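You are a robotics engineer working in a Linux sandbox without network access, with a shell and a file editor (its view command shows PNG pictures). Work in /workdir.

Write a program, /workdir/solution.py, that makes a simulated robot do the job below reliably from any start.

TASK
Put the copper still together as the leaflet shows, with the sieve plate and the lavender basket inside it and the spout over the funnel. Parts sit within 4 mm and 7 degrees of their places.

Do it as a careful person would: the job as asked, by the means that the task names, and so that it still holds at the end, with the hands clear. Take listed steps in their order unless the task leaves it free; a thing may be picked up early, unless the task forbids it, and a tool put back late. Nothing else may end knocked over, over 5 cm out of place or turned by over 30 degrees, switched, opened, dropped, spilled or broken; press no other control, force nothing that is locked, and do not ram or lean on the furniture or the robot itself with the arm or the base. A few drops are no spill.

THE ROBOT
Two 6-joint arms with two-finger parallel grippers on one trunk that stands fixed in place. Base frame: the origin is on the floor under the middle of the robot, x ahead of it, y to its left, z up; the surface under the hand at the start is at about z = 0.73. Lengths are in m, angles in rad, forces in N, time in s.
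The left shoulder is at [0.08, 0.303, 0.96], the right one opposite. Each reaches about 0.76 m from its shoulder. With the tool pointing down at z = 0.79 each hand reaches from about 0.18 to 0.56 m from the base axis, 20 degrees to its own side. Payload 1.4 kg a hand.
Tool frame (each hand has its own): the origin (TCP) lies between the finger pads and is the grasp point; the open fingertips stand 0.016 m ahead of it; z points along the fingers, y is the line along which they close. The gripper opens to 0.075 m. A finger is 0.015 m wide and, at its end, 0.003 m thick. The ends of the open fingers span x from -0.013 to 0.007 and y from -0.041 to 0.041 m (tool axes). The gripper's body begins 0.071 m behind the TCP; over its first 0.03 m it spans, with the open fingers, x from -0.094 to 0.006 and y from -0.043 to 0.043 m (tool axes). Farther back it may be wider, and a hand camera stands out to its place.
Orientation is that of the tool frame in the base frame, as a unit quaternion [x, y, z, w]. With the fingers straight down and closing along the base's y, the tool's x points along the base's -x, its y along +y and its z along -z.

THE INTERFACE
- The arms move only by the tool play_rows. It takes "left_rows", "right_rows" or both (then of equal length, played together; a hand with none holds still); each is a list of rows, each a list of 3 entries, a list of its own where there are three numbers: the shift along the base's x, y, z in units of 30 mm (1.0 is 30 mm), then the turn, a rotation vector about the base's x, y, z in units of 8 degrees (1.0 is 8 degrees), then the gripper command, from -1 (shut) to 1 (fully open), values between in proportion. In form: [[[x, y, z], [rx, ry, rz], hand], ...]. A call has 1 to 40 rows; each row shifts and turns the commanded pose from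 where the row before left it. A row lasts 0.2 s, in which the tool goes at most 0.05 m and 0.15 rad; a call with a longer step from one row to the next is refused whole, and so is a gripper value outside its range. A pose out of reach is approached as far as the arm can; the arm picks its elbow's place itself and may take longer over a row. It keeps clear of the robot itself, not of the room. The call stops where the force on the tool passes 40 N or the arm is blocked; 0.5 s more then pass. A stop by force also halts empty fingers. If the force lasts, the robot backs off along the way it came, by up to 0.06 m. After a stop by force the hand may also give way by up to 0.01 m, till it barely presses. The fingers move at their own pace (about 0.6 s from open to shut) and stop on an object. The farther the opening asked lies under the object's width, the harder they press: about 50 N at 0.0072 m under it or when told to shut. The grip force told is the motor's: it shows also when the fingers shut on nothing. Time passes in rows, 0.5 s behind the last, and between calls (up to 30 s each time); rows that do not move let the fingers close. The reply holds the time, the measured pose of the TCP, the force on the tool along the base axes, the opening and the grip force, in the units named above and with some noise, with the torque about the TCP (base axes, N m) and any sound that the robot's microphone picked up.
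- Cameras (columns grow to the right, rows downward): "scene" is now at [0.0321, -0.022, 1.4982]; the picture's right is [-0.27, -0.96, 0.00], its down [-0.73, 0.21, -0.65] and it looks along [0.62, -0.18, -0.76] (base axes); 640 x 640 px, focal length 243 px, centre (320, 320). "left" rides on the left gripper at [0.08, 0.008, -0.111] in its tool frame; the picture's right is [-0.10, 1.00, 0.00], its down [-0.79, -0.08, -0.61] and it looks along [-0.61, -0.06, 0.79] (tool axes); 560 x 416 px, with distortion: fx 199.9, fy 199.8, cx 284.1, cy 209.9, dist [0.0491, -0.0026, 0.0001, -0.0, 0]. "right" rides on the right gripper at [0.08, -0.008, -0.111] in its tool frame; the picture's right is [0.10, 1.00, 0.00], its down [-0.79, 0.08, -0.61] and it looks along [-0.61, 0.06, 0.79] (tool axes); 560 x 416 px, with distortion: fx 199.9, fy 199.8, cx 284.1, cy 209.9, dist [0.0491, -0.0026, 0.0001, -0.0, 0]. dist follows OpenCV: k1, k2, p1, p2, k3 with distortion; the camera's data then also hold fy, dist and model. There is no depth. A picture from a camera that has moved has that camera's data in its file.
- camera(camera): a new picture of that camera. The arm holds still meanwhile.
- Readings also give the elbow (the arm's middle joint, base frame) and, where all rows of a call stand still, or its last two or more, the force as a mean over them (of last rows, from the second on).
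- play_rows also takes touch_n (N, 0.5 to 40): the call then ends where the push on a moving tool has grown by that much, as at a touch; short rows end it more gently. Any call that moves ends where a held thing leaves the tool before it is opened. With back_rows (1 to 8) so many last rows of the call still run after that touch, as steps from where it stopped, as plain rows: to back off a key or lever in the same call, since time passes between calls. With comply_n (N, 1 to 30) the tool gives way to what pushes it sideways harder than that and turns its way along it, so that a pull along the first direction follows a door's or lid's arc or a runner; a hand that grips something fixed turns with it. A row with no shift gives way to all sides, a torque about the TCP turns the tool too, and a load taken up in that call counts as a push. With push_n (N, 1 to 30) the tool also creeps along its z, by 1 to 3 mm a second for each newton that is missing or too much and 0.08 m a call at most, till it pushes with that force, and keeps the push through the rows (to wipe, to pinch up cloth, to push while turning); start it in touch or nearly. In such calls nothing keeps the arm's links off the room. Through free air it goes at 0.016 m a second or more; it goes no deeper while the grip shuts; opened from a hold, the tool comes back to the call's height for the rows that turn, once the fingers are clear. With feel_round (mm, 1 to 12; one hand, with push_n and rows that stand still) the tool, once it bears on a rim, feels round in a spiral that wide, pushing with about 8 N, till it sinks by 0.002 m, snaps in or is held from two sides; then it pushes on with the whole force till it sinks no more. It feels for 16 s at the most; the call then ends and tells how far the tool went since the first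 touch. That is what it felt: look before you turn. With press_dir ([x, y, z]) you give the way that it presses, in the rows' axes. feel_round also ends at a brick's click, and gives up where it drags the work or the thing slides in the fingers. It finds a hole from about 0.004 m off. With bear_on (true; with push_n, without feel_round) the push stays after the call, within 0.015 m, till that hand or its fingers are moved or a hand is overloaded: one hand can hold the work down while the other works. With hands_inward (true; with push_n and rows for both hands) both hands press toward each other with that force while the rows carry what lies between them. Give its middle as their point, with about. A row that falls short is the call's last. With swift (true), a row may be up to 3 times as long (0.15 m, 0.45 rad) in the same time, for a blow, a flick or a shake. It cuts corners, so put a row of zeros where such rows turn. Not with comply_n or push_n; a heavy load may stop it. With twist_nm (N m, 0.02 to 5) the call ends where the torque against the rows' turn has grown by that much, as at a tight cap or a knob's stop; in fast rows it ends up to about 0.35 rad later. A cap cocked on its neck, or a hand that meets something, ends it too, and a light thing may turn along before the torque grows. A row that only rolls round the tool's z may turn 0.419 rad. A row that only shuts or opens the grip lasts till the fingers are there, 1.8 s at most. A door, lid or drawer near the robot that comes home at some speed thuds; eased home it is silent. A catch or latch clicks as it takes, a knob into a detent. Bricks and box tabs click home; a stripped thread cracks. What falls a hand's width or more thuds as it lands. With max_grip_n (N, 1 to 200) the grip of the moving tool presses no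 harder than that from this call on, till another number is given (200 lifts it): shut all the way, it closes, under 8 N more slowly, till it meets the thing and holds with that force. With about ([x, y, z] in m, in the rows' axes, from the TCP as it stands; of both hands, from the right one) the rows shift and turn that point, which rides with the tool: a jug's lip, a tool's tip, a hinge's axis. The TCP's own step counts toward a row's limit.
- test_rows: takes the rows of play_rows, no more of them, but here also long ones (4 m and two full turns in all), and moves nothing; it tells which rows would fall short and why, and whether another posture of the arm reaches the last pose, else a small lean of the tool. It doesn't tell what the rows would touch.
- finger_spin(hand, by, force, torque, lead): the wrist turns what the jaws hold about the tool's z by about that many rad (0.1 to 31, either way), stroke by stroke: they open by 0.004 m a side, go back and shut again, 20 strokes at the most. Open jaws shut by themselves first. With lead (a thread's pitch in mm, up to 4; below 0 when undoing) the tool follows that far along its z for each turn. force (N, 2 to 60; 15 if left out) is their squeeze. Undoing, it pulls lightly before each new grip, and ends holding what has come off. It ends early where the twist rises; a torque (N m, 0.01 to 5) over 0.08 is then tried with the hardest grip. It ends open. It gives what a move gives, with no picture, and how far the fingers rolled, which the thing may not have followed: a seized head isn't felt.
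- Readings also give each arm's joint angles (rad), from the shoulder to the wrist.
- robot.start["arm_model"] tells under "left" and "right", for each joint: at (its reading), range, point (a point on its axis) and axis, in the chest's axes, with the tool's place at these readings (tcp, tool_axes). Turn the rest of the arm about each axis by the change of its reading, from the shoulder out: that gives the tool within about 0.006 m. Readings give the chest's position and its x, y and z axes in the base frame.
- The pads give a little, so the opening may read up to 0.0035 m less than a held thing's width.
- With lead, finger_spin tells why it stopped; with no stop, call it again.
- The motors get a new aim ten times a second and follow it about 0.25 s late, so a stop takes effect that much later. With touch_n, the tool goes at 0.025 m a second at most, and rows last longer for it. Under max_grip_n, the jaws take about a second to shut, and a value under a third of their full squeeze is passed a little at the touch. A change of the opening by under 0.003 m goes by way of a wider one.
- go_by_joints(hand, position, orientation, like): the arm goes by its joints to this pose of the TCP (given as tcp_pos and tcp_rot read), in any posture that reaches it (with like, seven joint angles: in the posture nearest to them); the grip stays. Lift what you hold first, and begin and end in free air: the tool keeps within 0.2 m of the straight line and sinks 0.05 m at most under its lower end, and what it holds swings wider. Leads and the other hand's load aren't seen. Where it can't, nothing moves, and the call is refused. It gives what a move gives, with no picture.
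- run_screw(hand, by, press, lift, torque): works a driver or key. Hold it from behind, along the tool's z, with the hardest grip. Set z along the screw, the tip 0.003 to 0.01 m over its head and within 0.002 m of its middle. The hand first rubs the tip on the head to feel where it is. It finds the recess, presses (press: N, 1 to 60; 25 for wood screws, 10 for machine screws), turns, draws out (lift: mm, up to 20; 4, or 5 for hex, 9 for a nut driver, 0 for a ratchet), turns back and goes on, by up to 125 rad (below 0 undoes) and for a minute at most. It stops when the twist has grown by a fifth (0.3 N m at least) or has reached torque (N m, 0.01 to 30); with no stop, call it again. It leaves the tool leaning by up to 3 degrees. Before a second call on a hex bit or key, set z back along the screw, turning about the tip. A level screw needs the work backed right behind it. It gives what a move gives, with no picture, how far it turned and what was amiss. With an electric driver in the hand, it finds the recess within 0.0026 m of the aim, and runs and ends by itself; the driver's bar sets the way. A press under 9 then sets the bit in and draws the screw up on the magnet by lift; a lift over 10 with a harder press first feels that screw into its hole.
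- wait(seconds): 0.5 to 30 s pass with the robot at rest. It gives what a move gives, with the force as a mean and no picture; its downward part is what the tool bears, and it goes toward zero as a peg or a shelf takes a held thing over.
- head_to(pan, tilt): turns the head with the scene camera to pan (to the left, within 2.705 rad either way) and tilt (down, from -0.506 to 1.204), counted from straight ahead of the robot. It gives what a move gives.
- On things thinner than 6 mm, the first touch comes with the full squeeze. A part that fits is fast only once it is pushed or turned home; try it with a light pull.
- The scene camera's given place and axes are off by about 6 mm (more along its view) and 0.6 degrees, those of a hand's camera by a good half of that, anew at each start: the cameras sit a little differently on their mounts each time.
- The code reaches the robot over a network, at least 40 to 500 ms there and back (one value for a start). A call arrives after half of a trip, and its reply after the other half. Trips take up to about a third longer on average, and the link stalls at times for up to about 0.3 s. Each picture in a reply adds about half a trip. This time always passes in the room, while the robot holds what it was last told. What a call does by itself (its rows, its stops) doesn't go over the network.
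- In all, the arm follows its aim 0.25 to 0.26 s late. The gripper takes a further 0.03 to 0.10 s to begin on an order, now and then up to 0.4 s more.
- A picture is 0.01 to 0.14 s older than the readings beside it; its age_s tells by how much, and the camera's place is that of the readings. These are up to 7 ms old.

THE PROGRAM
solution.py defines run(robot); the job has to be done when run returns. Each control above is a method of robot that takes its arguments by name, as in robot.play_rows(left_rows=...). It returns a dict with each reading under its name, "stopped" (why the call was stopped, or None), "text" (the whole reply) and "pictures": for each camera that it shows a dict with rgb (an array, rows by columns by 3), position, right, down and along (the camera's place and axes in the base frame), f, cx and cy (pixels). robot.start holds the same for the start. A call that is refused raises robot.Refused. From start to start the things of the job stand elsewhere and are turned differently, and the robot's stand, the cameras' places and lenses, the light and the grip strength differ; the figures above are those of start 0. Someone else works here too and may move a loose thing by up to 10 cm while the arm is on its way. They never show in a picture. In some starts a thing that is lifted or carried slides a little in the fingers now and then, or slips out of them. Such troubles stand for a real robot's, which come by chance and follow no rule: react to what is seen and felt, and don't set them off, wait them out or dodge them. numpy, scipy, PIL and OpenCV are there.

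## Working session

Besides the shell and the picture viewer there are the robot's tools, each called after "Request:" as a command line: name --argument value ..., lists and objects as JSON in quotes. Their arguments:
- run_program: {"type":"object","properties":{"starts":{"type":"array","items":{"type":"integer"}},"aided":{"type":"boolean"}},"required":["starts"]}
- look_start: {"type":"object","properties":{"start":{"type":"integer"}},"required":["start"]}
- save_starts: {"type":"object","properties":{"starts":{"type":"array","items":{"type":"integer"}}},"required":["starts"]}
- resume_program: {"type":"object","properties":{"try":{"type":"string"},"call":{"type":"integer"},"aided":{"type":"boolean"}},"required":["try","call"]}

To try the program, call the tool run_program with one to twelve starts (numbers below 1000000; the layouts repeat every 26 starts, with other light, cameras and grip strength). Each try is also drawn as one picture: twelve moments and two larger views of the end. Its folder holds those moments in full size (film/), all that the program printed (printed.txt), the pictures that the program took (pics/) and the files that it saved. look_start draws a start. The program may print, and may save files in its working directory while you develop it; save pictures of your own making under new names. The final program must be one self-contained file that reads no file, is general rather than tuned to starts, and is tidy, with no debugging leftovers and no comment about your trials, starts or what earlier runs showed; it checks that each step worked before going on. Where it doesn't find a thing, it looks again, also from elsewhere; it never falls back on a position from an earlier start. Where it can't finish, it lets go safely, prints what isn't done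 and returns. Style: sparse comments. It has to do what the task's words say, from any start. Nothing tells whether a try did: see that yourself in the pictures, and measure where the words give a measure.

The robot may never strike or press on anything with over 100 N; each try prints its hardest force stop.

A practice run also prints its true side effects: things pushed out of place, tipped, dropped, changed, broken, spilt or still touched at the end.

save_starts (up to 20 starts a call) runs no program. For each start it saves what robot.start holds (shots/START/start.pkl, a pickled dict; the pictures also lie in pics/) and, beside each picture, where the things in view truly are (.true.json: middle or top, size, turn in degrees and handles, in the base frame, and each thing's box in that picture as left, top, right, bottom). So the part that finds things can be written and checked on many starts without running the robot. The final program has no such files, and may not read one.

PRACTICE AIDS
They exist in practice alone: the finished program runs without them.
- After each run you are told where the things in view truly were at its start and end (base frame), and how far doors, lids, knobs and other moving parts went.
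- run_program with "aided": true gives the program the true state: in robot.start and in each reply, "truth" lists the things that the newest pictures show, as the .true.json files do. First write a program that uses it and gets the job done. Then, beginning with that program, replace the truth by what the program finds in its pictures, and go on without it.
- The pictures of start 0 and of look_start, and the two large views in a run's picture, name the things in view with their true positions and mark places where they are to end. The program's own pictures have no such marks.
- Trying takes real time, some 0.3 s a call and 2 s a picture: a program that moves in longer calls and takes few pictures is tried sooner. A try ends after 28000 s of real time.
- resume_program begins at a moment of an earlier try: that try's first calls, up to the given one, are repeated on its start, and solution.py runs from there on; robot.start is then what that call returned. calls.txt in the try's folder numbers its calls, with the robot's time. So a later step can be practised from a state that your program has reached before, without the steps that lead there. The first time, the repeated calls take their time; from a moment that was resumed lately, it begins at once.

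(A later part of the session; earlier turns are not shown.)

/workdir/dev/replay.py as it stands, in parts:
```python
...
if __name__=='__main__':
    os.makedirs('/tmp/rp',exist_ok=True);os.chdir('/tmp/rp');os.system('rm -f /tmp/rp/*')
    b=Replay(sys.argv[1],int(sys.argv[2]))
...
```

```bash
cd /workdir; cat src/h_world.py
```

```text
# ---------------------------------------------------------------- the world as believed

BOARDS = ('boiler board', 'cooler board')
SURE = 0.42  # share of a thing's edges that a picture must confirm
FLOORS = {'boiler board': (0.012, 0.008), 'cooler board': (0.016, 0.004), 'base': (0.016,)}
SLOTS = {'pillar': (-0.07, -0.105, 0.004), 'swan': (0, 0.112, 0.007)}  # their holders on the cooler board
RECESSES = [(-0.052, 0.092, 0.03), (0.052, 0.092, 0.02), (0.052, -0.005, 0.02)]
PERCHED = 8 * MM  # how much higher a part may sit on the rim of its seat
HIDDEN_BY = {'burner': 'stove', 'sieve': 'column', 'basket': 'helmet'}
WOBBLY = ('funnel', 'thermometer')
REVERSIBLE = ('stove', 'pillar')
TOWER = ('stove', 'boiler', 'column', 'helmet')
# The rounds of a search: for standing parts or for the others, at how many new spots, and the support needed.
ROUNDS = [(True, 2, 0.56), (True, 2, 0.56), (True, 3, 0.53), (False, 2, 0.5), (True, 6, 0.47), (False, 3, 0.44),
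          (False, 3, 0.38)]


@functools.cache
def attitudes(name, upright):
    """The rotations in which a part is looked for: standing, or else leaning and lying."""
    if upright:
        return spins(24) if name == 'swan' else spins(6, np.pi / 2) if name == 'pillar' else spins(1)
    if name == 'swan':
        return [R @ side for side in SWAN_SIDES for R in spins(36)]
    rests = rest_tilts(name)
    tilts = rests + [tilt for tilt in range(20, 161, 20) if min(abs(tilt - rest) for rest in rests) > 12]
    return [R @ turns(1, tilt * DEG) for tilt in tilts if tilt < 95 or name not in REVERSIBLE
            for R in spins(max(int(20 * np.sin(tilt * DEG)), 1))]


def body(name):
    """The shape by which a part is first looked for."""
    return TUB if name == 'bucket' else SHAPES[name]


def alike(a, b):
    return telltale(SHAPES[a]) == telltale(SHAPES[b])


def faintness(name, T):
    """The share of its edges that a thing loses in the shadow of what it lies on or in."""
    sunk = name in ('sieve', 'basket') and T[2, 3] > TABLE + 0.09
    return 0.1 * sunk + 0.05 * (name == 'swan' and tilt_of(T) > 1)


def straightened(shape, T):
    return frame(apply(T, shape.centre), turns(2, yaw_of(T))) @ frame(-shape.centre)


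def spun(name, target, like):
    """The target pose, turned as the part's symmetry allows to come nearest to another pose."""
    ways, spin = PARTS[name].ways, yaw_of(inv(target) @ like)
    return target @ flat(0, 0, 0, spin - (wrap(spin, 2 * np.pi / ways) if ways else 0))


def bearers(name):
    return [PARTS[name].parent] + ['coil'] * (name == 'swan')


def drawn(name):
    """A part's place on the base by the drawing."""
    return drawn(PARTS[name].parent) + PARTS[name].seat if name in PARTS else np.zeros(3)


class World:
    def __init__(self):
        self.belief, self.cloth, self.seated, self.misses = Belief(), np.zeros((0, 3)), set(), []
        self.log, self.relocks = {}, []  #dev

    def arm(self, hand):
        return Arm(hand, self.belief.stand(hand))

    def layout(self, view):
        """Name, shape and pose of all that a view may show. A name that ends in a colon only hides things."""
        belief = self.belief
        return [(name, SHAPES[name], belief.world(name)) for name in belief.pose] + self.robot_layout(view)

    def robot_layout(self, view):
        layout = [('platform:', PLATFORM, np.eye(4))]
        for hand in HANDS:
            T, own = self.belief.tool(hand), view.name == hand
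            layout += [(f'{hand}:{side}' if own else ':', shape, T @ frame(Y * side * view.width[hand] / 2))
                       for side, shape in FINGERS.items()] + [(':', PALM, T)]
            if not own:
                arm = Tube(limbs(hand, self.belief.joints(hand)) / MM, LIMB_RADIUS / MM, ANY)
                layout += [(':', CAMERAS[hand], T), (':', Shape(arm, step=0.06), np.eye(4))]
        return layout

    def loosen_base(self, shift, turn):
        if 'base' in self.belief.pose:
            carried = self.seated & self.resting_parts().keys()
            self.belief.loosen_together(['base', *carried], resting(shift, turn, 0, 0))

    def observe(self, view):
        """Fits the belief to a picture. Where much stays unexplained, the arm or the base may not be as believed."""
        belief, before = self.belief, copy.deepcopy(vars(self.belief))
        view.seen = belief.observe(view, self.layout)
        clarity, (support, edges) = self.clarity(view.seen), view.seen.get('base', (0, 0))
        if view.name in HANDS and (clarity < 0.48 or support < 0.56 and edges > 100):
            best, bar = (dict(vars(belief)), dict(vars(view))), max(clarity + 0.08, 0.52)
            for upset in (lambda: belief.loosen(view.name, ARM_UPSET), lambda: self.loosen_base(7, 2.5)):
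                vars(belief).update(copy.deepcopy(before))
                upset()
                view.seen = belief.observe(view, self.layout)
                self.relocks.append('%.2f>%.2f' % (clarity, self.clarity(view.seen)))  #dev
                if bar < self.clarity(view.seen) < 1:
                    best, bar = (dict(vars(belief)), dict(vars(view))), self.clarity(view.seen) + 0.01
            vars(belief).update(best[0])
            vars(view).update(best[1])
        view.fixed = [entry for entry in view.blockers if ':' in entry[0] or entry[0] in belief.holder]

    def clarity(self, seen):
        """The share of the resting things' edges that was found; 1 if there are too few to judge by."""
        resting_ = [value for name, value in seen.items() if ':' not in name and name not in self.belief.holder]
        support, edges = np.reshape(resting_, (-1, 2)).T
        return support @ edges / edges.sum() if edges.sum() - edges.max(initial=0) > 50 else 1

    def find_lean(self, name, view):
        """A top-heavy part may have tipped to any side in its seat."""
        belief, shape = self.belief, SHAPES[name]
        view.pose, view.blockers = belief.camera(view), [entry for entry in self.layout(view) if entry[0] != name]
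        T = belief.pose[name]
        A = lever(T[:3, 3] - apply(T, shape.centre))
        starts = [T] + [nudged(T, np.r_[0, 0, 0, 7 * DEG * R[0]]) for R in spins(8)]
        fits = [fit(shape, U, A @ resting(1, 1, 0.5, 2) @ A.T, [view]) for U in starts]
        belief.pose[name] = max(fits, key=lambda f: f[1] - 0.2 * norm(difference(f[0], T)))[0]

    def review(self, views):
        """Goes through the pictures again, now that more is known of what they show. The fingers come first."""
        belief, now = self.belief, dict(self.belief.q)
        belief.forget_certainty()
        for name, T in belief.pose.items():
            belief.reset(name, self.doubt(name, T))
        for view in [view for view in views if view.name in HANDS][::2]:
            belief.observe(view, self.robot_layout)
        for view in views:
            for hand in HANDS:
                belief.advance(hand, view.q[hand])
            self.observe(view)
        for hand in HANDS:
            belief.advance(hand, now[hand])

    @staticmethod
    def doubt(name, T):
        if name not in PARTS:
            return resting(15, 3)
        return resting(3, 10, 2) if tilt_of(T) < 1e-3 else loose(3, 8)

    def explain(self, clues, without=()):
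        things = [(n, SHAPES[n], T) for n, T in self.belief.pose.items() if n not in (*without, *self.belief.holder)]
        for clue in clues:
            clue.explain(things + clue.view.fixed)

    def places(self, step, heights):
        return grid(self.belief.pose['table'][:2, 3] - (0.07, 0), (0.28, 0.53), step, TABLE + np.array(heights))

    def find_fixtures(self, clues, names=('table', 'base', 'leaflet')):
        """Finds those of these large things that are not known yet, and tells whether all are known now."""
        belief = self.belief
        for name in [name for name in names if name not in belief.pose]:
            self.explain(clues)
            if name == 'table':
                spots, rotations = grid((0.55, -0.15), (0.2, 0.3), 0.05, [0]).reshape(-1, 3)[:, :2], spins(1)
            elif 'table' not in belief.pose:
                break
            elif name == 'leaflet':
                spots = grid(belief.pose['table'][:2, 3] + (0.2, -0.1), (0.1, 0.3), 0.05, [0]).reshape(-1, 3)[:, :2]
                rotations = turns(2, np.arange(-120, -59, 6) * DEG)
            else:
                spots, rotations = seeds(SHAPES[name], clues, self.places(0.005, [0.014]), 5), spins(60)
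            found = candidates(SHAPES[name], clues, spots, rotations, lambda spot: [0], resting(10, 4),
                               30 if name == 'table' else 5)
            if found and found[0][0] > (SURE if name != 'table' else 0.2):
                belief.put(name, flat(*found[0][2][:2, 3], TABLE, yaw_of(found[0][2])), resting(15, 3))
        return all(name in belief.pose for name in names)

    def refit_fixtures(self, clues):
        """From one side alone, some other line may have been taken for the table's or the leaflet's edge."""
        pose, views = self.belief.pose, [clue.view for clue in clues]
        for name, step, count in (('table', 0.015 * X, 5), ('table', 0.015 * Y, 5), ('leaflet', 0.01 * Y, 3)):
            if name in pose:
                self.explain(clues, [name])
                starts = pose[name] @ frame(np.outer(np.arange(-count, count + 1), step))
                T = max((fit(SHAPES[name], T, resting(10, 3), views) for T in starts), key=lambda f: f[1])[0]
                pose[name] = flat(*T[:2, 3], TABLE, yaw_of(T))

    def follow_base(self):
        """The base was found in a new place: what is seated on it has gone along."""
        belief = self.belief
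        if 'base' in belief.last_seen:
            move = belief.pose['base'] @ inv(belief.last_seen.pop('base'))
            for name in self.seated & self.resting_parts().keys():
                belief.put(name, move @ belief.pose[name], loose(3, 1))

    def find_boards(self, clues):
        self.explain(clues, BOARDS)
        places = self.places(0.005, [0.014])[:, :, 0]
        wood = ground_map(clues, places, LIKENESS[PINE] - LIKENESS[GREY])
        left = places[..., 1] > self.belief.pose['table'][1, 3]
        for name, side in zip(BOARDS, (left, ~left)):
            spot, R = best_patch(wood * side, places, (0.1, 0.145))
            rotations = [R @ turns(2, (half + a) * DEG) for half in (0, 180) for a in (-3, 0, 3)]
            found = candidates(SHAPES[name], clues, [spot], rotations, lambda spot: [0], resting(10, 4), 4, 8)
            if found and found[0][0] > SURE:
                ways = [flat(*found[0][2][:2, 3], TABLE, yaw_of(found[0][2]) + half) for half in (0, np.pi)]
                self.belief.put(name, max(ways, key=lambda T: self.holders_filled(T, clues)), resting(15, 3))

    @staticmethod
    def holders_filled(board, clues):
        """The evidence for parts in the holders of a board at this pose, which tells its ends apart."""
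        evidence = 0
        for name, slot in SLOTS.items():
            T = board @ frame(slot)
            views = [c.view for c in best_views(clues, T[:3, 3] + 0.04 * Z, 5)]
            evidence += fit(SHAPES[name], T, resting(4, 3, 2), views)[1]
        return evidence

    def homes(self, name):
        """The holder and the seat in which a part may be."""
        pose = self.belief.pose
        slot = [apply(pose['cooler board'], np.array(SLOTS[name]))] if name in SLOTS and 'cooler board' in pose else []
        return slot + ([self.goal(name)[:3, 3]] if self.ready_for(name) else [])

    def floors(self, name, spot):
        """The heights above the table at which a part may stand near a spot."""
        homes, inside = [home[2] - TABLE for home in self.homes(name) if norm(home[:2] - spot) < 0.03], False
        heights = [home + perched for home in homes for perched in (0, PERCHED)]
        for board in FLOORS.keys() & self.belief.pose.keys():
            beyond = (abs(apply(inv(self.belief.pose[board]), np.r_[spot, 0])) - SHAPES[board].cloud.max(0))[:2].max()
            heights += FLOORS[board] * int(beyond < 0.025)
            inside |= beyond < -0.025
        return sorted(set(heights + [0] * (not inside)))

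    def collides(self, name, T):
        if self.ready_for(name) and norm(self.goal(name)[:3, 3] - T[:3, 3]) < 0.02:
            return False
        points, pose = apply(T, SHAPES[name].cloud[::7]), self.belief.pose
        if any(SHAPES[n].pieces[0].distance(apply(inv(pose[n]) @ T, SHAPES[name].centre)) < 2 * MM
               for n in FLOORS if n in pose):
            return True
        return any(norm(apply(U, SHAPES[n].centre) - points.mean(0)) < 0.1
                   and (SHAPES[n].distance(apply(inv(U), points)) < -2 * MM).mean() > 0.05
                   for n, U in self.resting_parts().items() if n != name)

    def polish(self, name, T, clues):
        """Fits a part once more, finds the bucket's spout, and sets it straight if it seems to stand."""
        shape = SHAPES[name]
        clues = best_views(clues, apply(T, shape.centre), 6)
        if name == 'bucket':
            options = [T @ frame(R=R) for R in spins(60)]
            T = max(options, key=lambda U: sum(c.scan(shape, U, np.zeros((1, 3)))[0] for c in clues))
        views = [c.view for c in clues]
        T, support, _ = fit(shape, T, loose(3, 10), views)
        if name == 'swan' and tilt_of(T) > 20 * DEG:
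            T, support = self.refit_swan(T, views)
        if tilt_of(T) < 20 * DEG:
            U, standing, _ = fit(shape, straightened(shape, T), resting(3, 10, 3), views)
            if standing > support - 0.04 or tilt_of(T) < 4 * DEG:
                return straightened(shape, U), standing
        return T, support

    def refit_swan(self, T, views):
        """A fallen swan neck also nearly fits when slid along its bow or sunk into its shadow."""
        shape, bow = SHAPES['swan'], frame((-0.019, 0, 0.002))
        for angles in (np.arange(-18, 19, 6), (-3, 0, 3)):
            slid = T @ bow @ frame(R=turns(1, np.array(angles) * DEG)) @ inv(bow)
            lying = [toppled('swan', U) for U in slid]
            lying = [shifted(U, (TABLE + floor - apply(U, shape.cloud)[:, 2].min()) * Z)
                     for U in lying for floor in self.floors('swan', apply(U, shape.centre)[:2])]
            fits = [fit(shape, U, loose(3, 6), views) for U in [*slid, *lying]]
            T, support, _ = max(fits, key=lambda f: f[1] * np.sqrt(f[2]))
        return T, support

    def guesses(self, name, clues, spots, rotations, keep):
        prior = loose(3, 6 if tilt_of(rotations[-1]) == 0 else 12)
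        return candidates(body(name), clues, spots, rotations, functools.partial(self.floors, name), prior, keep)

    def find_parts(self, names, clues, least=0.0):
        """Accepts the clearest finds first, so that their pixels no longer mislead the search for the rest."""
        belief, tried, pool = self.belief, collections.defaultdict(list), []
        for upright, count, bar in ROUNDS:
            missing, leads = [name for name in names if name not in belief.pose and bar > least], []
            if missing:
                self.explain(clues)
            for name in missing:
                places = self.places(0.005, body(name).centre[2] + np.array([0, 0.014] if upright else [-0.01, 0.004]))
                leads += [(name, spot) for spot in seeds(body(name), clues, places, count, tried[name, upright])]
            for name in missing:
                before = tried[name, upright]
                spots = [] if before else [home[:2] for home in self.homes(name)]
                for finder, spot in [] if spots and upright and name in SLOTS else leads:
                    if alike(name, finder) and all(norm(spot - old) > 0.008 for old in before + spots):
                        spots.append(spot)
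                before += spots
                found = self.guesses(name, clues, spots, attitudes(name, upright), len(spots) + 3)
                pool += [(support, self.distrust(name, T), name, T) for support, _, T in found if support > 0.3]
            for support, distrust, name, T in sorted(pool, key=lambda entry: entry[1] - entry[0]):
                wanted = name in missing and name not in belief.pose
                if wanted and support - distrust > bar - 0.08 and not self.collides(name, T):
                    T, better = self.polish(name, T, clues)
                    if np.clip(support, better, better + 0.1) - distrust > bar:
                        belief.put(name, T, self.doubt(name, T))
                        self.log[name] = (support, better, bar)  #dev

    def contest(self, names, clues):
        """A missing part may have been taken for another: seeks all of its colour anew, if that finds more of them."""
        belief, before = self.belief, copy.deepcopy(vars(self.belief))
        rivals = [n for n in self.resting_parts() if n not in self.seated and any(alike(n, name) for name in names)]
        for name in rivals:
            belief.drop(name)
        self.find_parts(names + rivals, clues)
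        if len(belief.pose) <= len(before['pose']):
            vars(belief).update(before)

    def reconsider(self, name, views):
        """Tries a part in all its attitudes on close pictures. Tells whether another one fits clearly better."""
        T, clues = self.belief.pose[name], [Clues(view) for view in views]
        self.explain(clues, [name])
        bar = max(fit(body(name), T, loose(3, 12), views)[1] + 0.04, SURE)
        rotations = [*attitudes(name, True), *attitudes(name, False)]
        for support, _, U in self.guesses(name, clues, [apply(T, body(name).centre)[:2]], rotations, 10):
            if support > bar and not self.collides(name, U):
                U = self.polish(name, U, clues)[0]
                self.belief.put(name, U, self.doubt(name, U))
                return True
        return False

    def distrust(self, name, T):
        """Grows each time that a closer look did not show the part so. Few things come to rest upside down."""
        misses = [U for n, U in self.misses if n == name and norm(apply(T - U, SHAPES[n].centre)) < 0.015]
        distrust = sum(0.05 if T[:3, 2] @ U[:3, 2] > 0.9 else 0.03 for U in misses)
        return distrust + 0.07 * (tilt_of(T) > 145 * DEG and name not in REVERSIBLE) - faintness(name, T)

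    def find_cloth(self, clues):
        """Models green cloth as a mound over its footprint."""
        self.explain(clues)
        places = self.places(0.003, [0.01])[:, :, 0]
        green = ground_map(clues, places, LIKENESS[GREEN] ** 2, False) > 0.5
        green = cv2.morphologyEx(green.astype(np.uint8), cv2.MORPH_OPEN, np.ones((5, 5)))
        depth = cv2.distanceTransform(green, cv2.DIST_L2, 3)
        self.cloth = (places + Z * np.minimum(0.003 * 1.6 * depth, 0.11)[..., None])[depth > 0]

    def terrain(self, without=(), floor=TABLE):
        """The obstacles. What was lost from sight may still be about where it was, or sit askew on its seat."""
        belief = self.belief
        things = [*(dict(self.misses) | belief.pose).items()]
        things += [(name, shifted(self.seat(name), 2 * PERCHED * Z)) for name in PARTS
                   if name in belief.last_seen and name not in belief.pose and self.ready_for(name)]
        points = [apply(T, SHAPES[name].cloud) for name, T in things if name not in (*without, 'table', *belief.holder)]
        y = belief.pose['table'][1, 3] if 'table' in belief.pose else -0.03
        trunk = np.array(rectangle(-0.03, 0, 0.11, 0.09)), 2
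        wall = np.array(rectangle(0.35, y - 0.62, 0.55, 0.05)), 2
        cabinet = np.array(rectangle(0.45, y + 0.7, 0.45, 0.05)), 0.95
        return Terrain(np.vstack(points + [self.cloth]), [trunk, wall, cabinet], floor)

    def free_spots(self, name, terrain, count=14):
        """Level spots with room for a part, well spread, away from the base and the table's edge."""
        belief, reach = self.belief, SHAPES[name].radius
        spots = grid(belief.pose['table'][:2, 3], (0.31, 0.49), 0.01, [0]).reshape(-1, 3)
        ring = np.vstack([spins(16)[:, 0] * r for r in np.linspace(0, 0.8 * reach + 0.006, 6)])
        heights = terrain.layers[0, terrain.cells(spots[:, None] + ring)]
        spots[:, 2] = heights[:, 0]
        good = (np.ptp(heights, axis=1) < MM) & (spots[:, 2] < TABLE + 0.02)
        good &= SHAPES['base'].distance(apply(inv(belief.pose['base']), spots)) > reach + 0.02
        for x, y, r in RECESSES * ('boiler board' in belief.pose):
            for side in (1, -1):
                good &= norm(spots - apply(belief.pose['boiler board'], side * np.array([x, y, 0])), axis=1) > r + reach
        spots = spots[good & (np.min([norm(spots - root(hand), axis=1) for hand in HANDS], 0) < 0.58)]
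        room = terrain.room(spots * (1, 1, 0) + (TABLE + 0.051) * Z)
        inland = (SHAPES['table'].cloud.max(0) - abs(spots - belief.pose['table'][:3, 3]))[:, :2].min(1)
        merit = room - 0.05 * norm(spots[:, :2] - (0.38, -0.05), axis=1) + np.minimum(inland - 2 * reach, 0)
        chosen = []
        while len(chosen) < count and len(spots):
            chosen.append(spots[merit.argmax()])
            far = norm(spots - chosen[-1], axis=1) > 0.06
            spots, merit = spots[far], merit[far]
        return chosen

    def swivels(self, terrain):
        """Poses of the swan neck with its inlet on the holder's post and its outlet in the hole or on level ground."""
        slot, inlet = self.belief.pose['cooler board'] @ frame(SLOTS['swan']), frame((-0.06, 0, 0.065))
        poses, cloud = [slot], SHAPES['swan'].cloud
        for R in spins(12)[1:]:
            pivot = slot @ inlet @ frame(R=R)
            ground = terrain.layers[0, terrain.cells(apply(pivot, 0.12 * X + 0.016 * spins(8)[:, 0]))]
            T = pivot @ frame(R=turns(1, (slot[2, 3] - ground.max()) / 0.12)) @ inv(inlet)
            clear = terrain.room(apply(T, cloud[(cloud[:, 0] > -0.04) & (cloud[:, 2] > 9 * MM)])).min() > 6 * MM
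            on_table = (abs(apply(T, 0.06 * X) - self.belief.pose['table'][:3, 3])[:2] < (0.32, 0.5)).all()
            poses += [T] * int(np.ptp(ground) < MM and ground.max() < TABLE + 0.02 and clear and on_table)
        return poses

    def stopovers(self, name, T, terrain, shunned=None):
        """Batches of ways to put a part down for a while, as its poses at release and at rest, the plainest first."""
        def away(point):
            return shunned is None or norm((point - shunned)[:2]) > 0.14

        def way(release, rest, R, spot):
            pose = standing(name, R @ release, spot)
            return pose, pose if rest is release else standing(name, R @ rest, spot)

        if name == 'swan' and 'cooler board' in self.belief.pose:
            yield [(pose, pose) for pose in self.swivels(terrain) if away(pose[:3, 3])]
        spots = [spot for spot in self.free_spots(name, terrain) if away(spot)]
        for group in relay_attitudes(name, T):
            for some in [spots[:5], spots[5:]] if sum(yaws for _, _, yaws in group) > 8 else [spots]:
                yield [way(release, rest, R, spot)
                       for release, rest, yaws in group for spot in some for R in spins(yaws)]

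    def plan(self, name, wanted, shunned=None, whim=0, without=()):
        """The next carry of a part: with room to spare if that goes well enough, else tight or by a makeshift grip."""
        T, terrain, plans = self.belief.pose[name], self.terrain([name, *without]), []
        goal, arms = self.goal(name) if wanted else None, [self.arm(hand) for hand in HANDS]
        for makeshift, spare in itertools.product((False, True)[:2 - len(without)], (ROOMY, TIGHT)):
            stopovers = self.stopovers(name, T, terrain, shunned)
            plan = plan_transfer(grasps_of(name, makeshift), T, goal, arms, terrain, stopovers, spare, whim)
            plans += [plan._replace(cost=plan.cost + 4 * (spare == TIGHT))] if plan else []
            if any(plan.cost < (30 if spare == ROOMY and not makeshift else 45) for plan in plans):
                break
            T = T @ flat(0, 0, 0, 0 if PARTS[name].ways else np.pi / AROUND)
        return min(plans, key=lambda plan: plan.cost, default=None)

    def crowder(self, name):
        """The nearest loose part without which this one could be taken."""
        parts = self.resting_parts()
        distances = {n: norm((T - parts[name])[:2, 3]) for n, T in parts.items() if n != name and n not in self.seated}
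        return next((n for n in sorted(distances, key=distances.get)[:3] if self.plan(name, True, without=[n])), None)

    def resting_parts(self):
        return {name: T for name, T in self.belief.pose.items() if name in PARTS and name not in self.belief.holder}

    def ready_for(self, name):
        return 'base' in self.belief.pose and all(self.in_place(n) for n in bearers(name) if n != 'base')

    def seat(self, name):
        """Where a part belongs on the parts under it."""
        pose, part = self.belief.pose, PARTS[name]
        yaw, parent = yaw_of(pose['base']), pose[part.parent]
        if name == 'swan':
            inlet, outlet = apply(parent, 0.056 * Z), apply(pose['coil'], 0.078 * Z)
            return flat(*(inlet + outlet)[:2] / 2, parent[2, 3] + part.seat[2], np.arctan2(*(outlet - inlet)[1::-1]))
        if name == 'bucket':
            yaw += wrap(yaw_of(parent) - yaw, np.pi / 2) / 2
        return flat(*apply(parent, part.seat), yaw)

    def astray(self, name, T):
        return (T[:3, 3] - apply(self.belief.pose['base'], drawn(name))) * (1, 1, 0)

    def goal(self, name):
        """A part's seat, whose play is used to get back towards the drawing."""
        seat = self.seat(name)
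        astray = self.astray(name, seat) * (name in (*TOWER, 'sieve', 'basket', 'funnel'))
        return shifted(seat, -unit(astray) * min(0.7 * norm(astray), 0.9 * MM))

    def misfit(self, name):
        """The twist from a part's seat to where it is, about its middle."""
        T, centre = self.belief.world(name), frame(SHAPES[name].centre)
        return difference(T @ centre, spun(name, self.seat(name), T) @ centre)

    def fault(self, name):
        """How far a part is from its seat and from the drawing, as a share of what is allowed."""
        off, astray = self.misfit(name), self.astray(name, self.belief.world(name))
        return max(norm(off[:3]) / (3.5 * MM), norm(off[3:]) / DEG / (4.5 if name in WOBBLY else 6),
                   norm(astray) / MM / (3.2 if name in TOWER else 4.5))

    def in_place(self, name):
        return name in self.seated and name in self.resting_parts() and self.ready_for(name) and self.fault(name) < 1.6

    def inside(self, name):
        """Whether a part seems to be down in its seat, rather than beside it or on its rim."""
        off = self.misfit(name)
        return norm(off[:2]) < 5 * MM and abs(off[2]) < 2.8 * MM and norm(off[3:]) < (12 if name in WOBBLY else 5) * DEG

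    def settle(self, name, limit=1.0):
        """A part that is seen to stand about straight stands exactly so, in its seat or on a known floor."""
        T = self.belief.pose[name]
        self.seated.discard(name)
        if self.ready_for(name) and self.inside(name):
            noise = resting(0.7, 99, 0.4, 5) if name in WOBBLY else resting(2, 99, 0.4, 0.7)
            self.belief.expect(name, spun(name, self.seat(name), T), noise, PARTS[name].parent)
            if self.fault(name) < limit:
                self.seated.add(name)
        elif tilt_of(T) < 2.5 * DEG:
            holders = [home[2] for home in self.homes(name) if norm(home - T[:3, 3]) < 0.008]
            z = min(holders or TABLE + np.array(self.floors(name, T[:2, 3])), key=lambda z: abs(z - T[2, 3]))
            if holders or abs(z - T[2, 3]) < 2.5 * MM:
                self.belief.expect(name, flat(*T[:2, 3], z, yaw_of(T)), resting(99, 99, 0.3, 0.3))

    def covered(self, name):
        """Whether a seated part bears or hides a later one, which then vouches for it."""
        later = [n for n in PARTS if name in bearers(n) or HIDDEN_BY.get(name) == n]
        return name in self.seated and any(map(self.in_place, later))

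    def blocker(self, name):
        """The highest of the later parts that stand over this part or over its seat."""
        parts, order = self.resting_parts(), list(PARTS)
        own = [apply(T, SHAPES[name].cloud[::5]) for T in (self.belief.world(name), self.goal(name))]
        zone = Terrain(np.vstack(own) * (1, 1, -1), floor=-9)
        clouds = {n: apply(T, SHAPES[n].cloud[::5]) for n, T in parts.items() if order.index(n) > order.index(name)}
        over = [n for n, cloud in clouds.items() if (cloud[:, 2] > -zone.layers[1, zone.cells(cloud)]).any()]
        return max(over, key=lambda n: clouds[n][:, 2].max(), default=None)
```

```bash
cd /workdir; export OMP_NUM_THREADS=1 OPENBLAS_NUM_THREADS=1; sed -i "s#os.makedirs('/tmp/rp',exist_ok=True);os.chdir('/tmp/rp');os.system('rm -f /tmp/rp/\*')#d='/tmp/rp'+sys.argv[1][-2:];os.makedirs(d,exist_ok=True);os.chdir(d);os.system(f'rm -f {d}/*')#" dev/replay.py; cd dev; (timeout 500 python replay.py 033_start87 700 > /tmp/r87.txt 2>&1 &) ; timeout 500 python replay.py 033_start89 830 > /tmp/r89.txt 2>&1; tail -3 /tmp/r89.txt; tail -3 /tmp/r87.txt; wc -l /tmp/rp8*/notes.txt
```

```text
Setback: the thermometer is not where it was
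Setback: no way to take the thermometer
stop 715 right left
stop 207 right left
   60 /tmp/rp87/notes.txt
  260 /tmp/rp89/notes.txt
  320 total
```

```bash
cd /workdir; tail -32 /tmp/rp89/notes.txt | cut -c1-220; echo; tail -25 /tmp/rp87/notes.txt | cut -c1-220; cat /tmp/r87.txt | tail -20
```

```text
639 swan     near [-0.1 -0.0] g[18.5 -1.1 84.4 -22.8] e-1.3 2.1 18.0 r0.6 F-0 0 0 w8 | swan 0.64/105 helm 0.67/154
639 swan     aligned [-0.1 -0.0] g[18.5 -1.1 84.4 -22.8] e-0.4 0.6 11.0 r0.4 F-0 0 0 w8
639 swan     pressed gap -1.0 of 8.7  [0.4 -0.7] g[18.5 -1.1 84.4 -22.8] F-0 0 0 w8
648 swan     down [0.3 -0.8] g[18.7 -1.3 84.0 -22.9] e1.1 0.7 -0.3 r0.9 F-0 0 0 w8 | swan 0.67/91 helm 0.69/121
652 swan     left [0.0 -0.1] F-0 0 0 w30 | swan 0.68/115 helm 0.71/76
654 swan     inspect [-0.1 -0.0] F-0 0 0 w30 | swan 0.71/194 helm 0.62/85
654 swan     fault 0.14 [-0.1 -0.0]
654 thermometer plan right c13.3 lean 20 20 True [0.1 -0.0]
656 thermometer inspect [0.1 -0.0] F-0 0 0 w44 | ther 0.79/50
656 thermometer fault 88.60 [0.1 -0.0]
658 thermometer hover [0.0 -0.0] e2.0 -1.1 113.2 r0.8 F-0 0 0 w44 | ther 0.75/58
664 thermometer at grasp [0.0 -0.1] e-0.0 -0.1 6.8 r0.3 F-0 0 0 w44 | ther 0.23/96
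664 base     SETBACK the thermometer is not where it was [0.0 -0.1]
667 thermometer inspect [-2.1 3.4] F-0 0 0 w44 | ther 0.21/56
669 thermometer inspect [-2.9 2.6] F-0 0 0 w44 | ther 0.14/65
671 thermometer inspect [-3.0 2.6] F-0 0 0 w44 | ther 0.11/57
671 thermometer LOST     
673 thermometer search    F-0 0 0 w44 | 
676 thermometer search    F-0 0 0 w44 | 
678 thermometer search    F-0 0 0 w44 | 
678 thermometer found {} 
700 thermometer found {'thermometer': [0.45, 0.34, 0.38]} [56.0 -12.1] RELOCK 0.61>0.62 0.61>0.61
700 base     SETBACK no way to take the thermometer [0.0 -0.0]
   diverges at 702 [ 76. -13.  27. -36.  75. 115.]
702 thermometer inspect [57.2 -0.8] F-0 0 0 w44 | ther 0.39/35
704 thermometer inspect [57.2 -0.1] F-0 0 0 w44 | ther 0.23/52
706 thermometer inspect [57.3 -0.4] F-0 0 0 w44 | ther 0.16/52 RELOCK 0.34>0.49 0.34>0.34
706 thermometer LOST     
708 thermometer search    F-0 0 0 w44 | 
710 thermometer search    F-0 0 0 w44 | 
713 thermometer search    F-0 0 0 w44 | 
713 thermometer found {} 

165 pillar   left [-0.3 0.2] F-0 0 0 w39 | pill 0.72/80 base 0.70/345
167 pillar   inspect [0.1 0.1] F-0 0 0 w39 | pill 0.58/66 base 0.73/184
167 pillar   fault 0.19 [0.1 0.1]
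167 burner   plan left c23.0 lean 14 30 relay t90 [-41.1 1.6]
   diverges at 171 [ 20.  37. -11. -17.   8. -16.]
171 burner   inspect [-41.8 2.3] F-0 0 0 w48 | burn 0.65/63
173 burner   inspect [-41.9 2.4] F-0 0 0 w48 | burn 0.77/67
173 burner   fault 113.17 [-41.9 2.4]
   diverges at 175 [-1.  1. -1. -9.  3. -3.]
175 burner   hover [-42.3 2.7] e0.8 0.3 44.7 r10.3 F-0 0 0 w48 | burn 0.77/80
   diverges at 181 [-1.  3. -2. -9.  3. -2.]
181 burner   at grasp [-42.6 2.6] e0.5 1.7 6.0 r11.2 F-0 0 0 w48 | burn 0.79/100
181 burner   shut 29.2 of 30.0 [-42.6 2.6] e-0.2 1.7 2.0 r8.4
185 burner   lifted [-42.7 2.9] g[7.2 0.1 7.6 -109.2] F-0 0 0 w29 | burn 0.80/87
   diverges at 188 [ 54. 275.   4.   2.  -2. -45.]
188 burner   slide? 0.67 -> 0.61 [-0.  -0.2 -0.3 -0.8  0.   0. ] [57.3 0.1] g[7.0 0.2 7.8 -108.6] F-0 0 0 w29
188 burner   over [57.3 0.1] g[7.0 0.2 7.8 -108.6] e37.9 262.1 29.3 r45.1 F-0 0 0 w29 | burn 0.67/85 base 0.66/162
   diverges at 190 [ 55. 273.  -2.   2.  -3. -45.]
190 burner   near [57.3 -0.3] g[7.0 0.2 7.9 -108.3] e39.9 260.3 21.8 r45.4 F-0 0 0 w29 | burn 0.69/85 base 0.65/167
190 burner   aligned [49.7 28.5] g[7.0 0.2 7.9 -108.3] e1.1 6.7 3.3 r15.1 F-0 0 0 w29
190 burner   pressed gap 0.0 of 0.0  [49.7 28.5] g[7.0 0.2 7.9 -108.3] F-0 0 0 w29
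   diverges at 201 [ 49. 266. -15.   2.  -3. -30.]
201 burner   left [51.0 25.9] F-0 0 0 w51 | burn 0.13/40 base 0.69/195
   diverges at 203 [ 50. 234. -10.   1.   0.  30.]
203 burner   inspect [51.0 25.9] F-0 0 0 w51 | base 0.72/274
stop 207 right left
```

```bash
cd /workdir; cat dev/sheet.py; ls runs/033_start89/pics | grep -v json | awk -F_ '$1>=654 && $1<=706' | tr '\n' ' '; sed -n '654,672p' runs/033_start89/calls.txt | cut -c1-250; python dev/sheet.py 033_start89 656 678
```

```text
import glob,cv2,numpy as np,sys
run,a,b=sys.argv[1],int(sys.argv[2]),int(sys.argv[3])
fs=sorted(glob.glob(f'/workdir/runs/{run}/pics/*.png'),key=lambda f:int(f.split('/')[-1].split('_')[0]))
fs=[f for f in fs if a<=int(f.split('/')[-1].split('_')[0])<=b]
if len(sys.argv)>4: fs=[f for f in fs if sys.argv[4] in f.split('/')[-1]]
print([f.split('/')[-1] for f in fs])
ims=[]
for f in fs[:12]:
    im=cv2.imread(f)
    if 'scene' in f: im=im[110:526,40:600].copy()
    cv2.putText(im,f.split('/')[-1],(5,20),0,0.7,(0,255,255),2); ims.append(im)
while len(ims)%3: ims.append(0*ims[0])
cv2.imwrite('/workdir/pics/a.png',np.vstack([np.hstack(ims[i:i+3]) for i in range(0,len(ims),3)]))
654_right.png 656_right.png 658_right.png 663_right.png 664_right.png 667_right.png 669_right.png 671_right.png 673_right.png 676_right.png 678_right.png 681_left.png 683_left.png 686_right.png 688_right.png 690_right.png 692_right.png 695_left.png 697_left.png 700_scene.png 702_right.png 704_right.png 706_right.png 654 1149.6 s camera
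655 1152.1 s play_rows
656 1152.2 s camera
657 1159.3 s play_rows
658 1159.4 s camera
659 1165.4 s play_rows
660 1165.5 s camera
661 1171.5 s play_rows
662 1171.6 s camera
663 1174.9 s play_rows
664 1175.0 s camera
665 1180.4 s play_rows
666 1180.5 s camera
667 1183.1 s play_rows
668 1183.2 s camera
669 1187.3 s play_rows
670 1187.4 s camera
671 1190.2 s play_rows
672 1190.3 s camera
['656_right.png', '658_right.png', '663_right.png', '664_right.png', '667_right.png', '669_right.png', '671_right.png', '673_right.png', '676_right.png', '678_right.png']
```

View /workdir/pics/a.png

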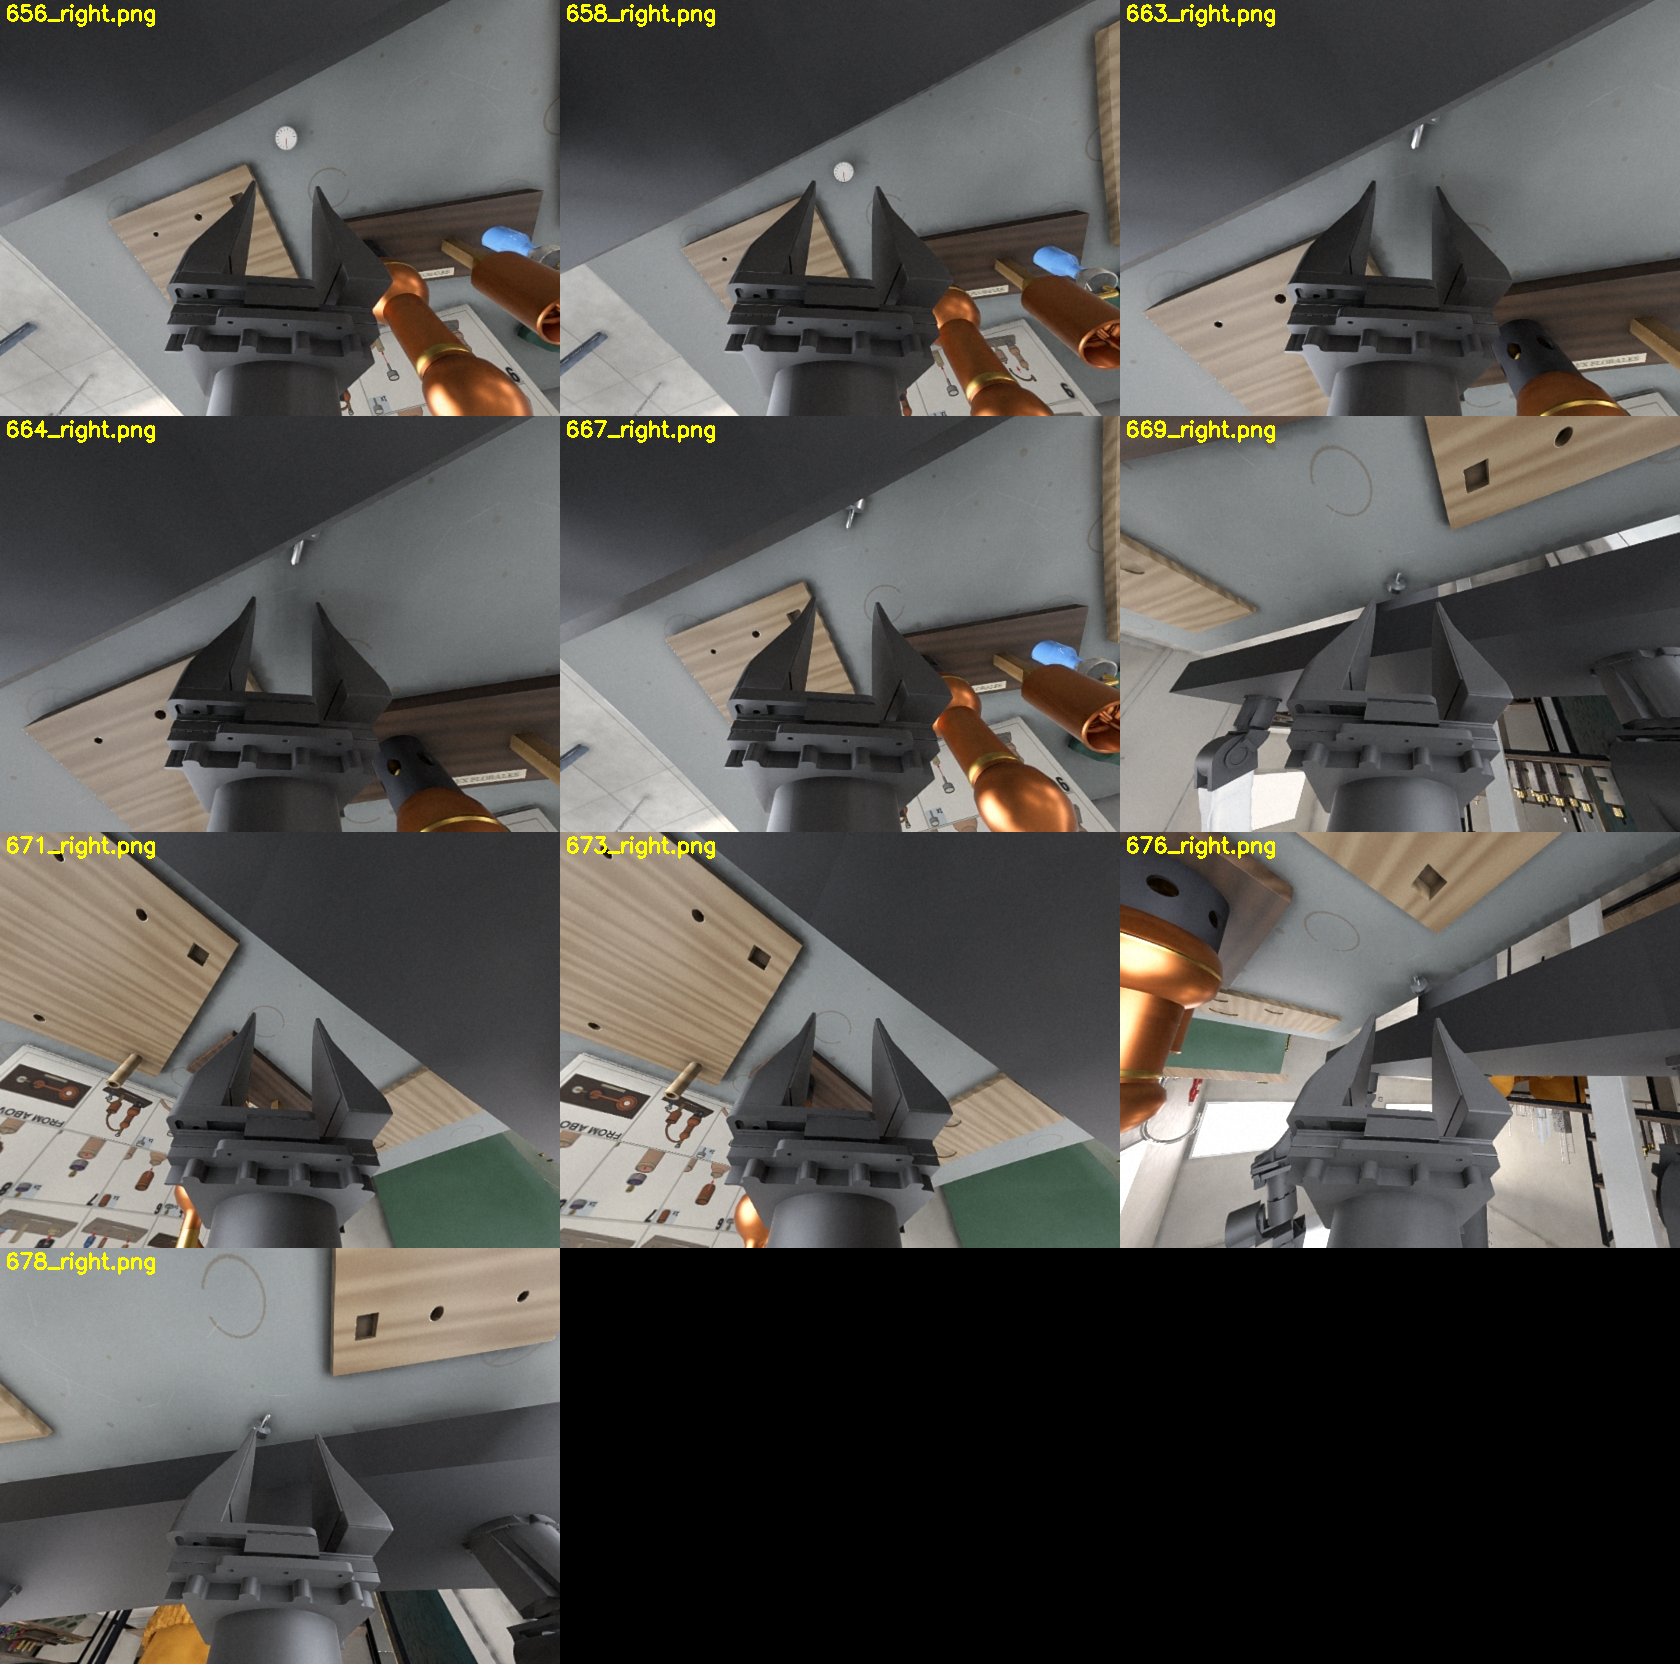

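```bash
cd /workdir; head -3 runs/033_start89/calls.txt; awk 'p=="camera" && $4=="camera"{print} {p=$4}' runs/033_start89/calls.txt | tail; ls runs/033_start89/pics | grep -v json | sort -n | tail -3; tail -2 runs/033_start89/calls.txt; cat runs/033_start89/pics/663_right.json | head -c 600; echo; cat src/f_rig.py
```

```text
1 2.8 s play_rows
2 6.0 s play_rows
3 7.3 s head_to
614 1018.4 s camera
879_left.png
881_left.png
883_scene.png
824 1634.4 s play_rows
825 1634.5 s camera
{"position": [0.1503, -0.087, 0.9], "right": [0.405, 0.9112, 0.0758], "down": [0.8443, -0.4045, 0.3513], "along": [0.3508, -0.0783, -0.9332], "f": 199.9, "cx": 284.1, "cy": 209.9, "fy": 199.8, "dist": [0.0491, -0.0026, 0.0001, -0.0, 0], "model": "radial", "age_s": 0.031}


# ---------------------------------------------------------------- the robot

def from_quaternion(q):
    return rot(2 * np.arctan2(norm(q[:3]), q[3]) * unit(np.array(q[:3], float)))


class Rig:
    """The robot's controls. All moves are relative to the last reading, which also updates the belief."""

    def __init__(self, robot, belief):
        self.robot, self.belief, self.reading = robot, belief, {}
        self.opening, self.offsets = {hand: OPEN for hand in HANDS}, {hand: [] for hand in HANDS}
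        self.take(robot.start)

    def take(self, reply):
        self.reading.update(reply)
        for hand in HANDS:
            offset = np.median(self.offsets[hand] or [np.zeros(6)], axis=0)
            self.belief.advance(hand, inverse(hand, nudged(self.read_pose(hand), offset))[0])
        return reply.get('stopped')

    def read_pose(self, hand):
        return frame(self.reading[hand + '_tcp_pos'], from_quaternion(self.reading[hand + '_tcp_rot']))

    def width(self, hand):
        return self.reading[hand + '_grip_width']

    def push(self, hand):
        return self.reading.get(hand + '_mean force', self.reading[hand + '_contact_force'])[2]

    def pose(self, hand):
        return forward(hand, self.belief.q[hand])

    def play(self, hand, poses, still=2, **options):
        """Leads the hand through poses, one a row. Returns why it was stopped, if it was."""
        poses = [self.pose(hand), *poses]
        steps = [difference(b, a) for a, b in zip(poses, poses[1:])] + [np.zeros(6)] * still
        grip = float(np.clip(2 * self.opening[hand] / OPEN - 1, -1, 1))
        rows = [[(s[:3] / 0.03).tolist(), (s[3:] / (8 * DEG)).tolist(), grip] for s in steps]
        for first in range(0, len(rows), 40):
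            try:
                stopped = self.take(self.robot.play_rows(**{hand + '_rows': rows[first:first + 40]}, **options))
            except self.robot.Refused as refusal:
                stopped = f'refused ({refusal})'
            if stopped:
                return stopped
        return None

    def follow(self, hand, route, pace=0.035):
        """Moves along straight lines in joint space through these readings, easing in and out."""
        route = np.array([self.belief.q[hand], *route])
        leg, t = spread(abs(np.diff(route, axis=0)).max(1) + 1e-9, 0.004)
        poses = forward(hand, np.vstack([route[:1], route[leg] + np.diff(route, axis=0)[leg] * t[:, None], route[-1:]]))
        turn = norm(np.diff(poses[:, :3, :3], axis=0), axis=(1, 2)) / np.sqrt(2)
        shift = norm(np.diff(poses[:, :3, 3], axis=0), axis=1)
        run = np.r_[0, np.cumsum(np.maximum(shift, turn / 3.3) / pace)]
        speeds = np.minimum(np.arange(int(run[-1]) + 4) + 1, 3)
        marks = np.cumsum(np.minimum(speeds, speeds[::-1]))
        return self.play(hand, poses[np.searchsorted(run, marks / marks[-1] * run[-1]).clip(0, len(run) - 1)])

    def set_opening(self, hand, width, **options):
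        self.opening[hand] = width
        return self.play(hand, [], **options)

    def turn_head(self, pan, tilt):
        self.take(self.robot.head_to(pan=pan, tilt=tilt))

    def photo(self, camera):
        """A hand camera's place is the finer reading of its tool, and shows the offset of the other one."""
        view = View(camera, self.robot.camera(camera=camera)['pictures'][camera])
        if camera in HANDS:
            tool = view.told @ inv(MOUNT[camera])
            self.offsets[camera].append(difference(tool, self.read_pose(camera)))
            self.belief.advance(camera, inverse(camera, tool)[0])
        view.q, view.width = dict(self.belief.q), {hand: self.width(hand) for hand in HANDS}
        return view
```

```bash
cd /workdir; export OMP_NUM_THREADS=1 OPENBLAS_NUM_THREADS=1; cd dev; timeout 550 python replay.py 033_start92 1100 > /tmp/r92.txt 2>&1; tail -3 /tmp/r92.txt; wc -l /tmp/rp92/notes.txt; ls ../runs/033_start92/pics | grep -v json | sort -n | tail -90 | tr '\n' ' '; echo;  ls ../runs/033_start87/pics | grep -v json | sort -n | awk -F_ '$1>560 && $1<760' | tr '\n' ' '
```

```text
Setback: the pillar has shifted in the fingers
stop 139 left right
40 /tmp/rp92/notes.txt
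665_right.png 667_right.png 683_right.png 703_right.png 705_right.png 707_right.png 709_right.png 711_right.png 713_right.png 729_right.png 749_right.png 751_right.png 753_right.png 755_right.png 757_right.png 759_right.png 776_right.png 795_right.png 797_right.png 799_right.png 801_right.png 803_right.png 805_right.png 822_right.png 841_right.png 843_right.png 845_right.png 847_right.png 849_right.png 851_right.png 868_right.png 887_right.png 889_right.png 891_right.png 893_right.png 895_right.png 897_right.png 914_right.png 933_right.png 935_right.png 937_right.png 939_right.png 941_right.png 943_right.png 948_right.png 953_right.png 959_right.png 961_right.png 963_right.png 965_right.png 968_left.png 970_left.png 973_right.png 975_right.png 977_right.png 979_right.png 983_left.png 985_left.png 987_scene.png 989_right.png 991_right.png 993_right.png 998_right.png 1002_right.png 1004_right.png 1006_right.png 1010_right.png 1019_right.png 1023_right.png 1025_right.png 1027_right.png 1030_right.png 1032_right.png 1034_right.png 1038_right.png 1043_right.png 1045_right.png 1047_right.png 1051_right.png 1060_right.png 1064_right.png 1066_right.png 1068_right.png 1070_right.png 1072_right.png 1074_right.png 1076_right.png 1079_right.png 1081_right.png 1083_right.png 
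563_left.png 567_left.png 570_left.png 572_left.png 574_left.png 579_left.png 584_left.png 586_left.png 588_left.png 593_left.png 605_left.png 609_left.png 611_left.png 613_left.png 615_left.png 617_left.png 622_left.png 627_left.png 629_left.png 632_left.png 636_left.png 646_left.png 650_left.png 652_left.png 655_right.png 657_right.png 662_right.png 667_right.png 669_right.png 671_right.png 675_right.png 682_right.png 686_right.png 688_right.png 690_right.png 692_right.png 694_right.png 696_right.png 699_right.png 701_right.png 703_right.png 706_left.png 708_left.png 711_right.png 713_right.png 715_right.png 717_right.png 720_left.png 723_left.png 725_scene.png 727_right.png 729_right.png 731_right.png 733_right.png 736_left.png 738_left.png 742_right.png 744_right.png 746_right.png 748_right.png 751_left.png 753_left.png 755_scene.png 757_right.png 759_right.png 
```

```bash
cd /workdir; python dev/sheet.py 033_start92 640 752; cp pics/a.png pics/b.png; python dev/sheet.py 033_start87 667 703
```

```text
['657_right.png', '659_right.png', '661_right.png', '663_right.png', '665_right.png', '667_right.png', '683_right.png', '703_right.png', '705_right.png', '707_right.png', '709_right.png', '711_right.png', '713_right.png', '729_right.png', '749_right.png', '751_right.png']
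['667_right.png', '669_right.png', '671_right.png', '675_right.png', '682_right.png', '686_right.png', '688_right.png', '690_right.png', '692_right.png', '694_right.png', '696_right.png', '699_right.png', '701_right.png', '703_right.png']
```

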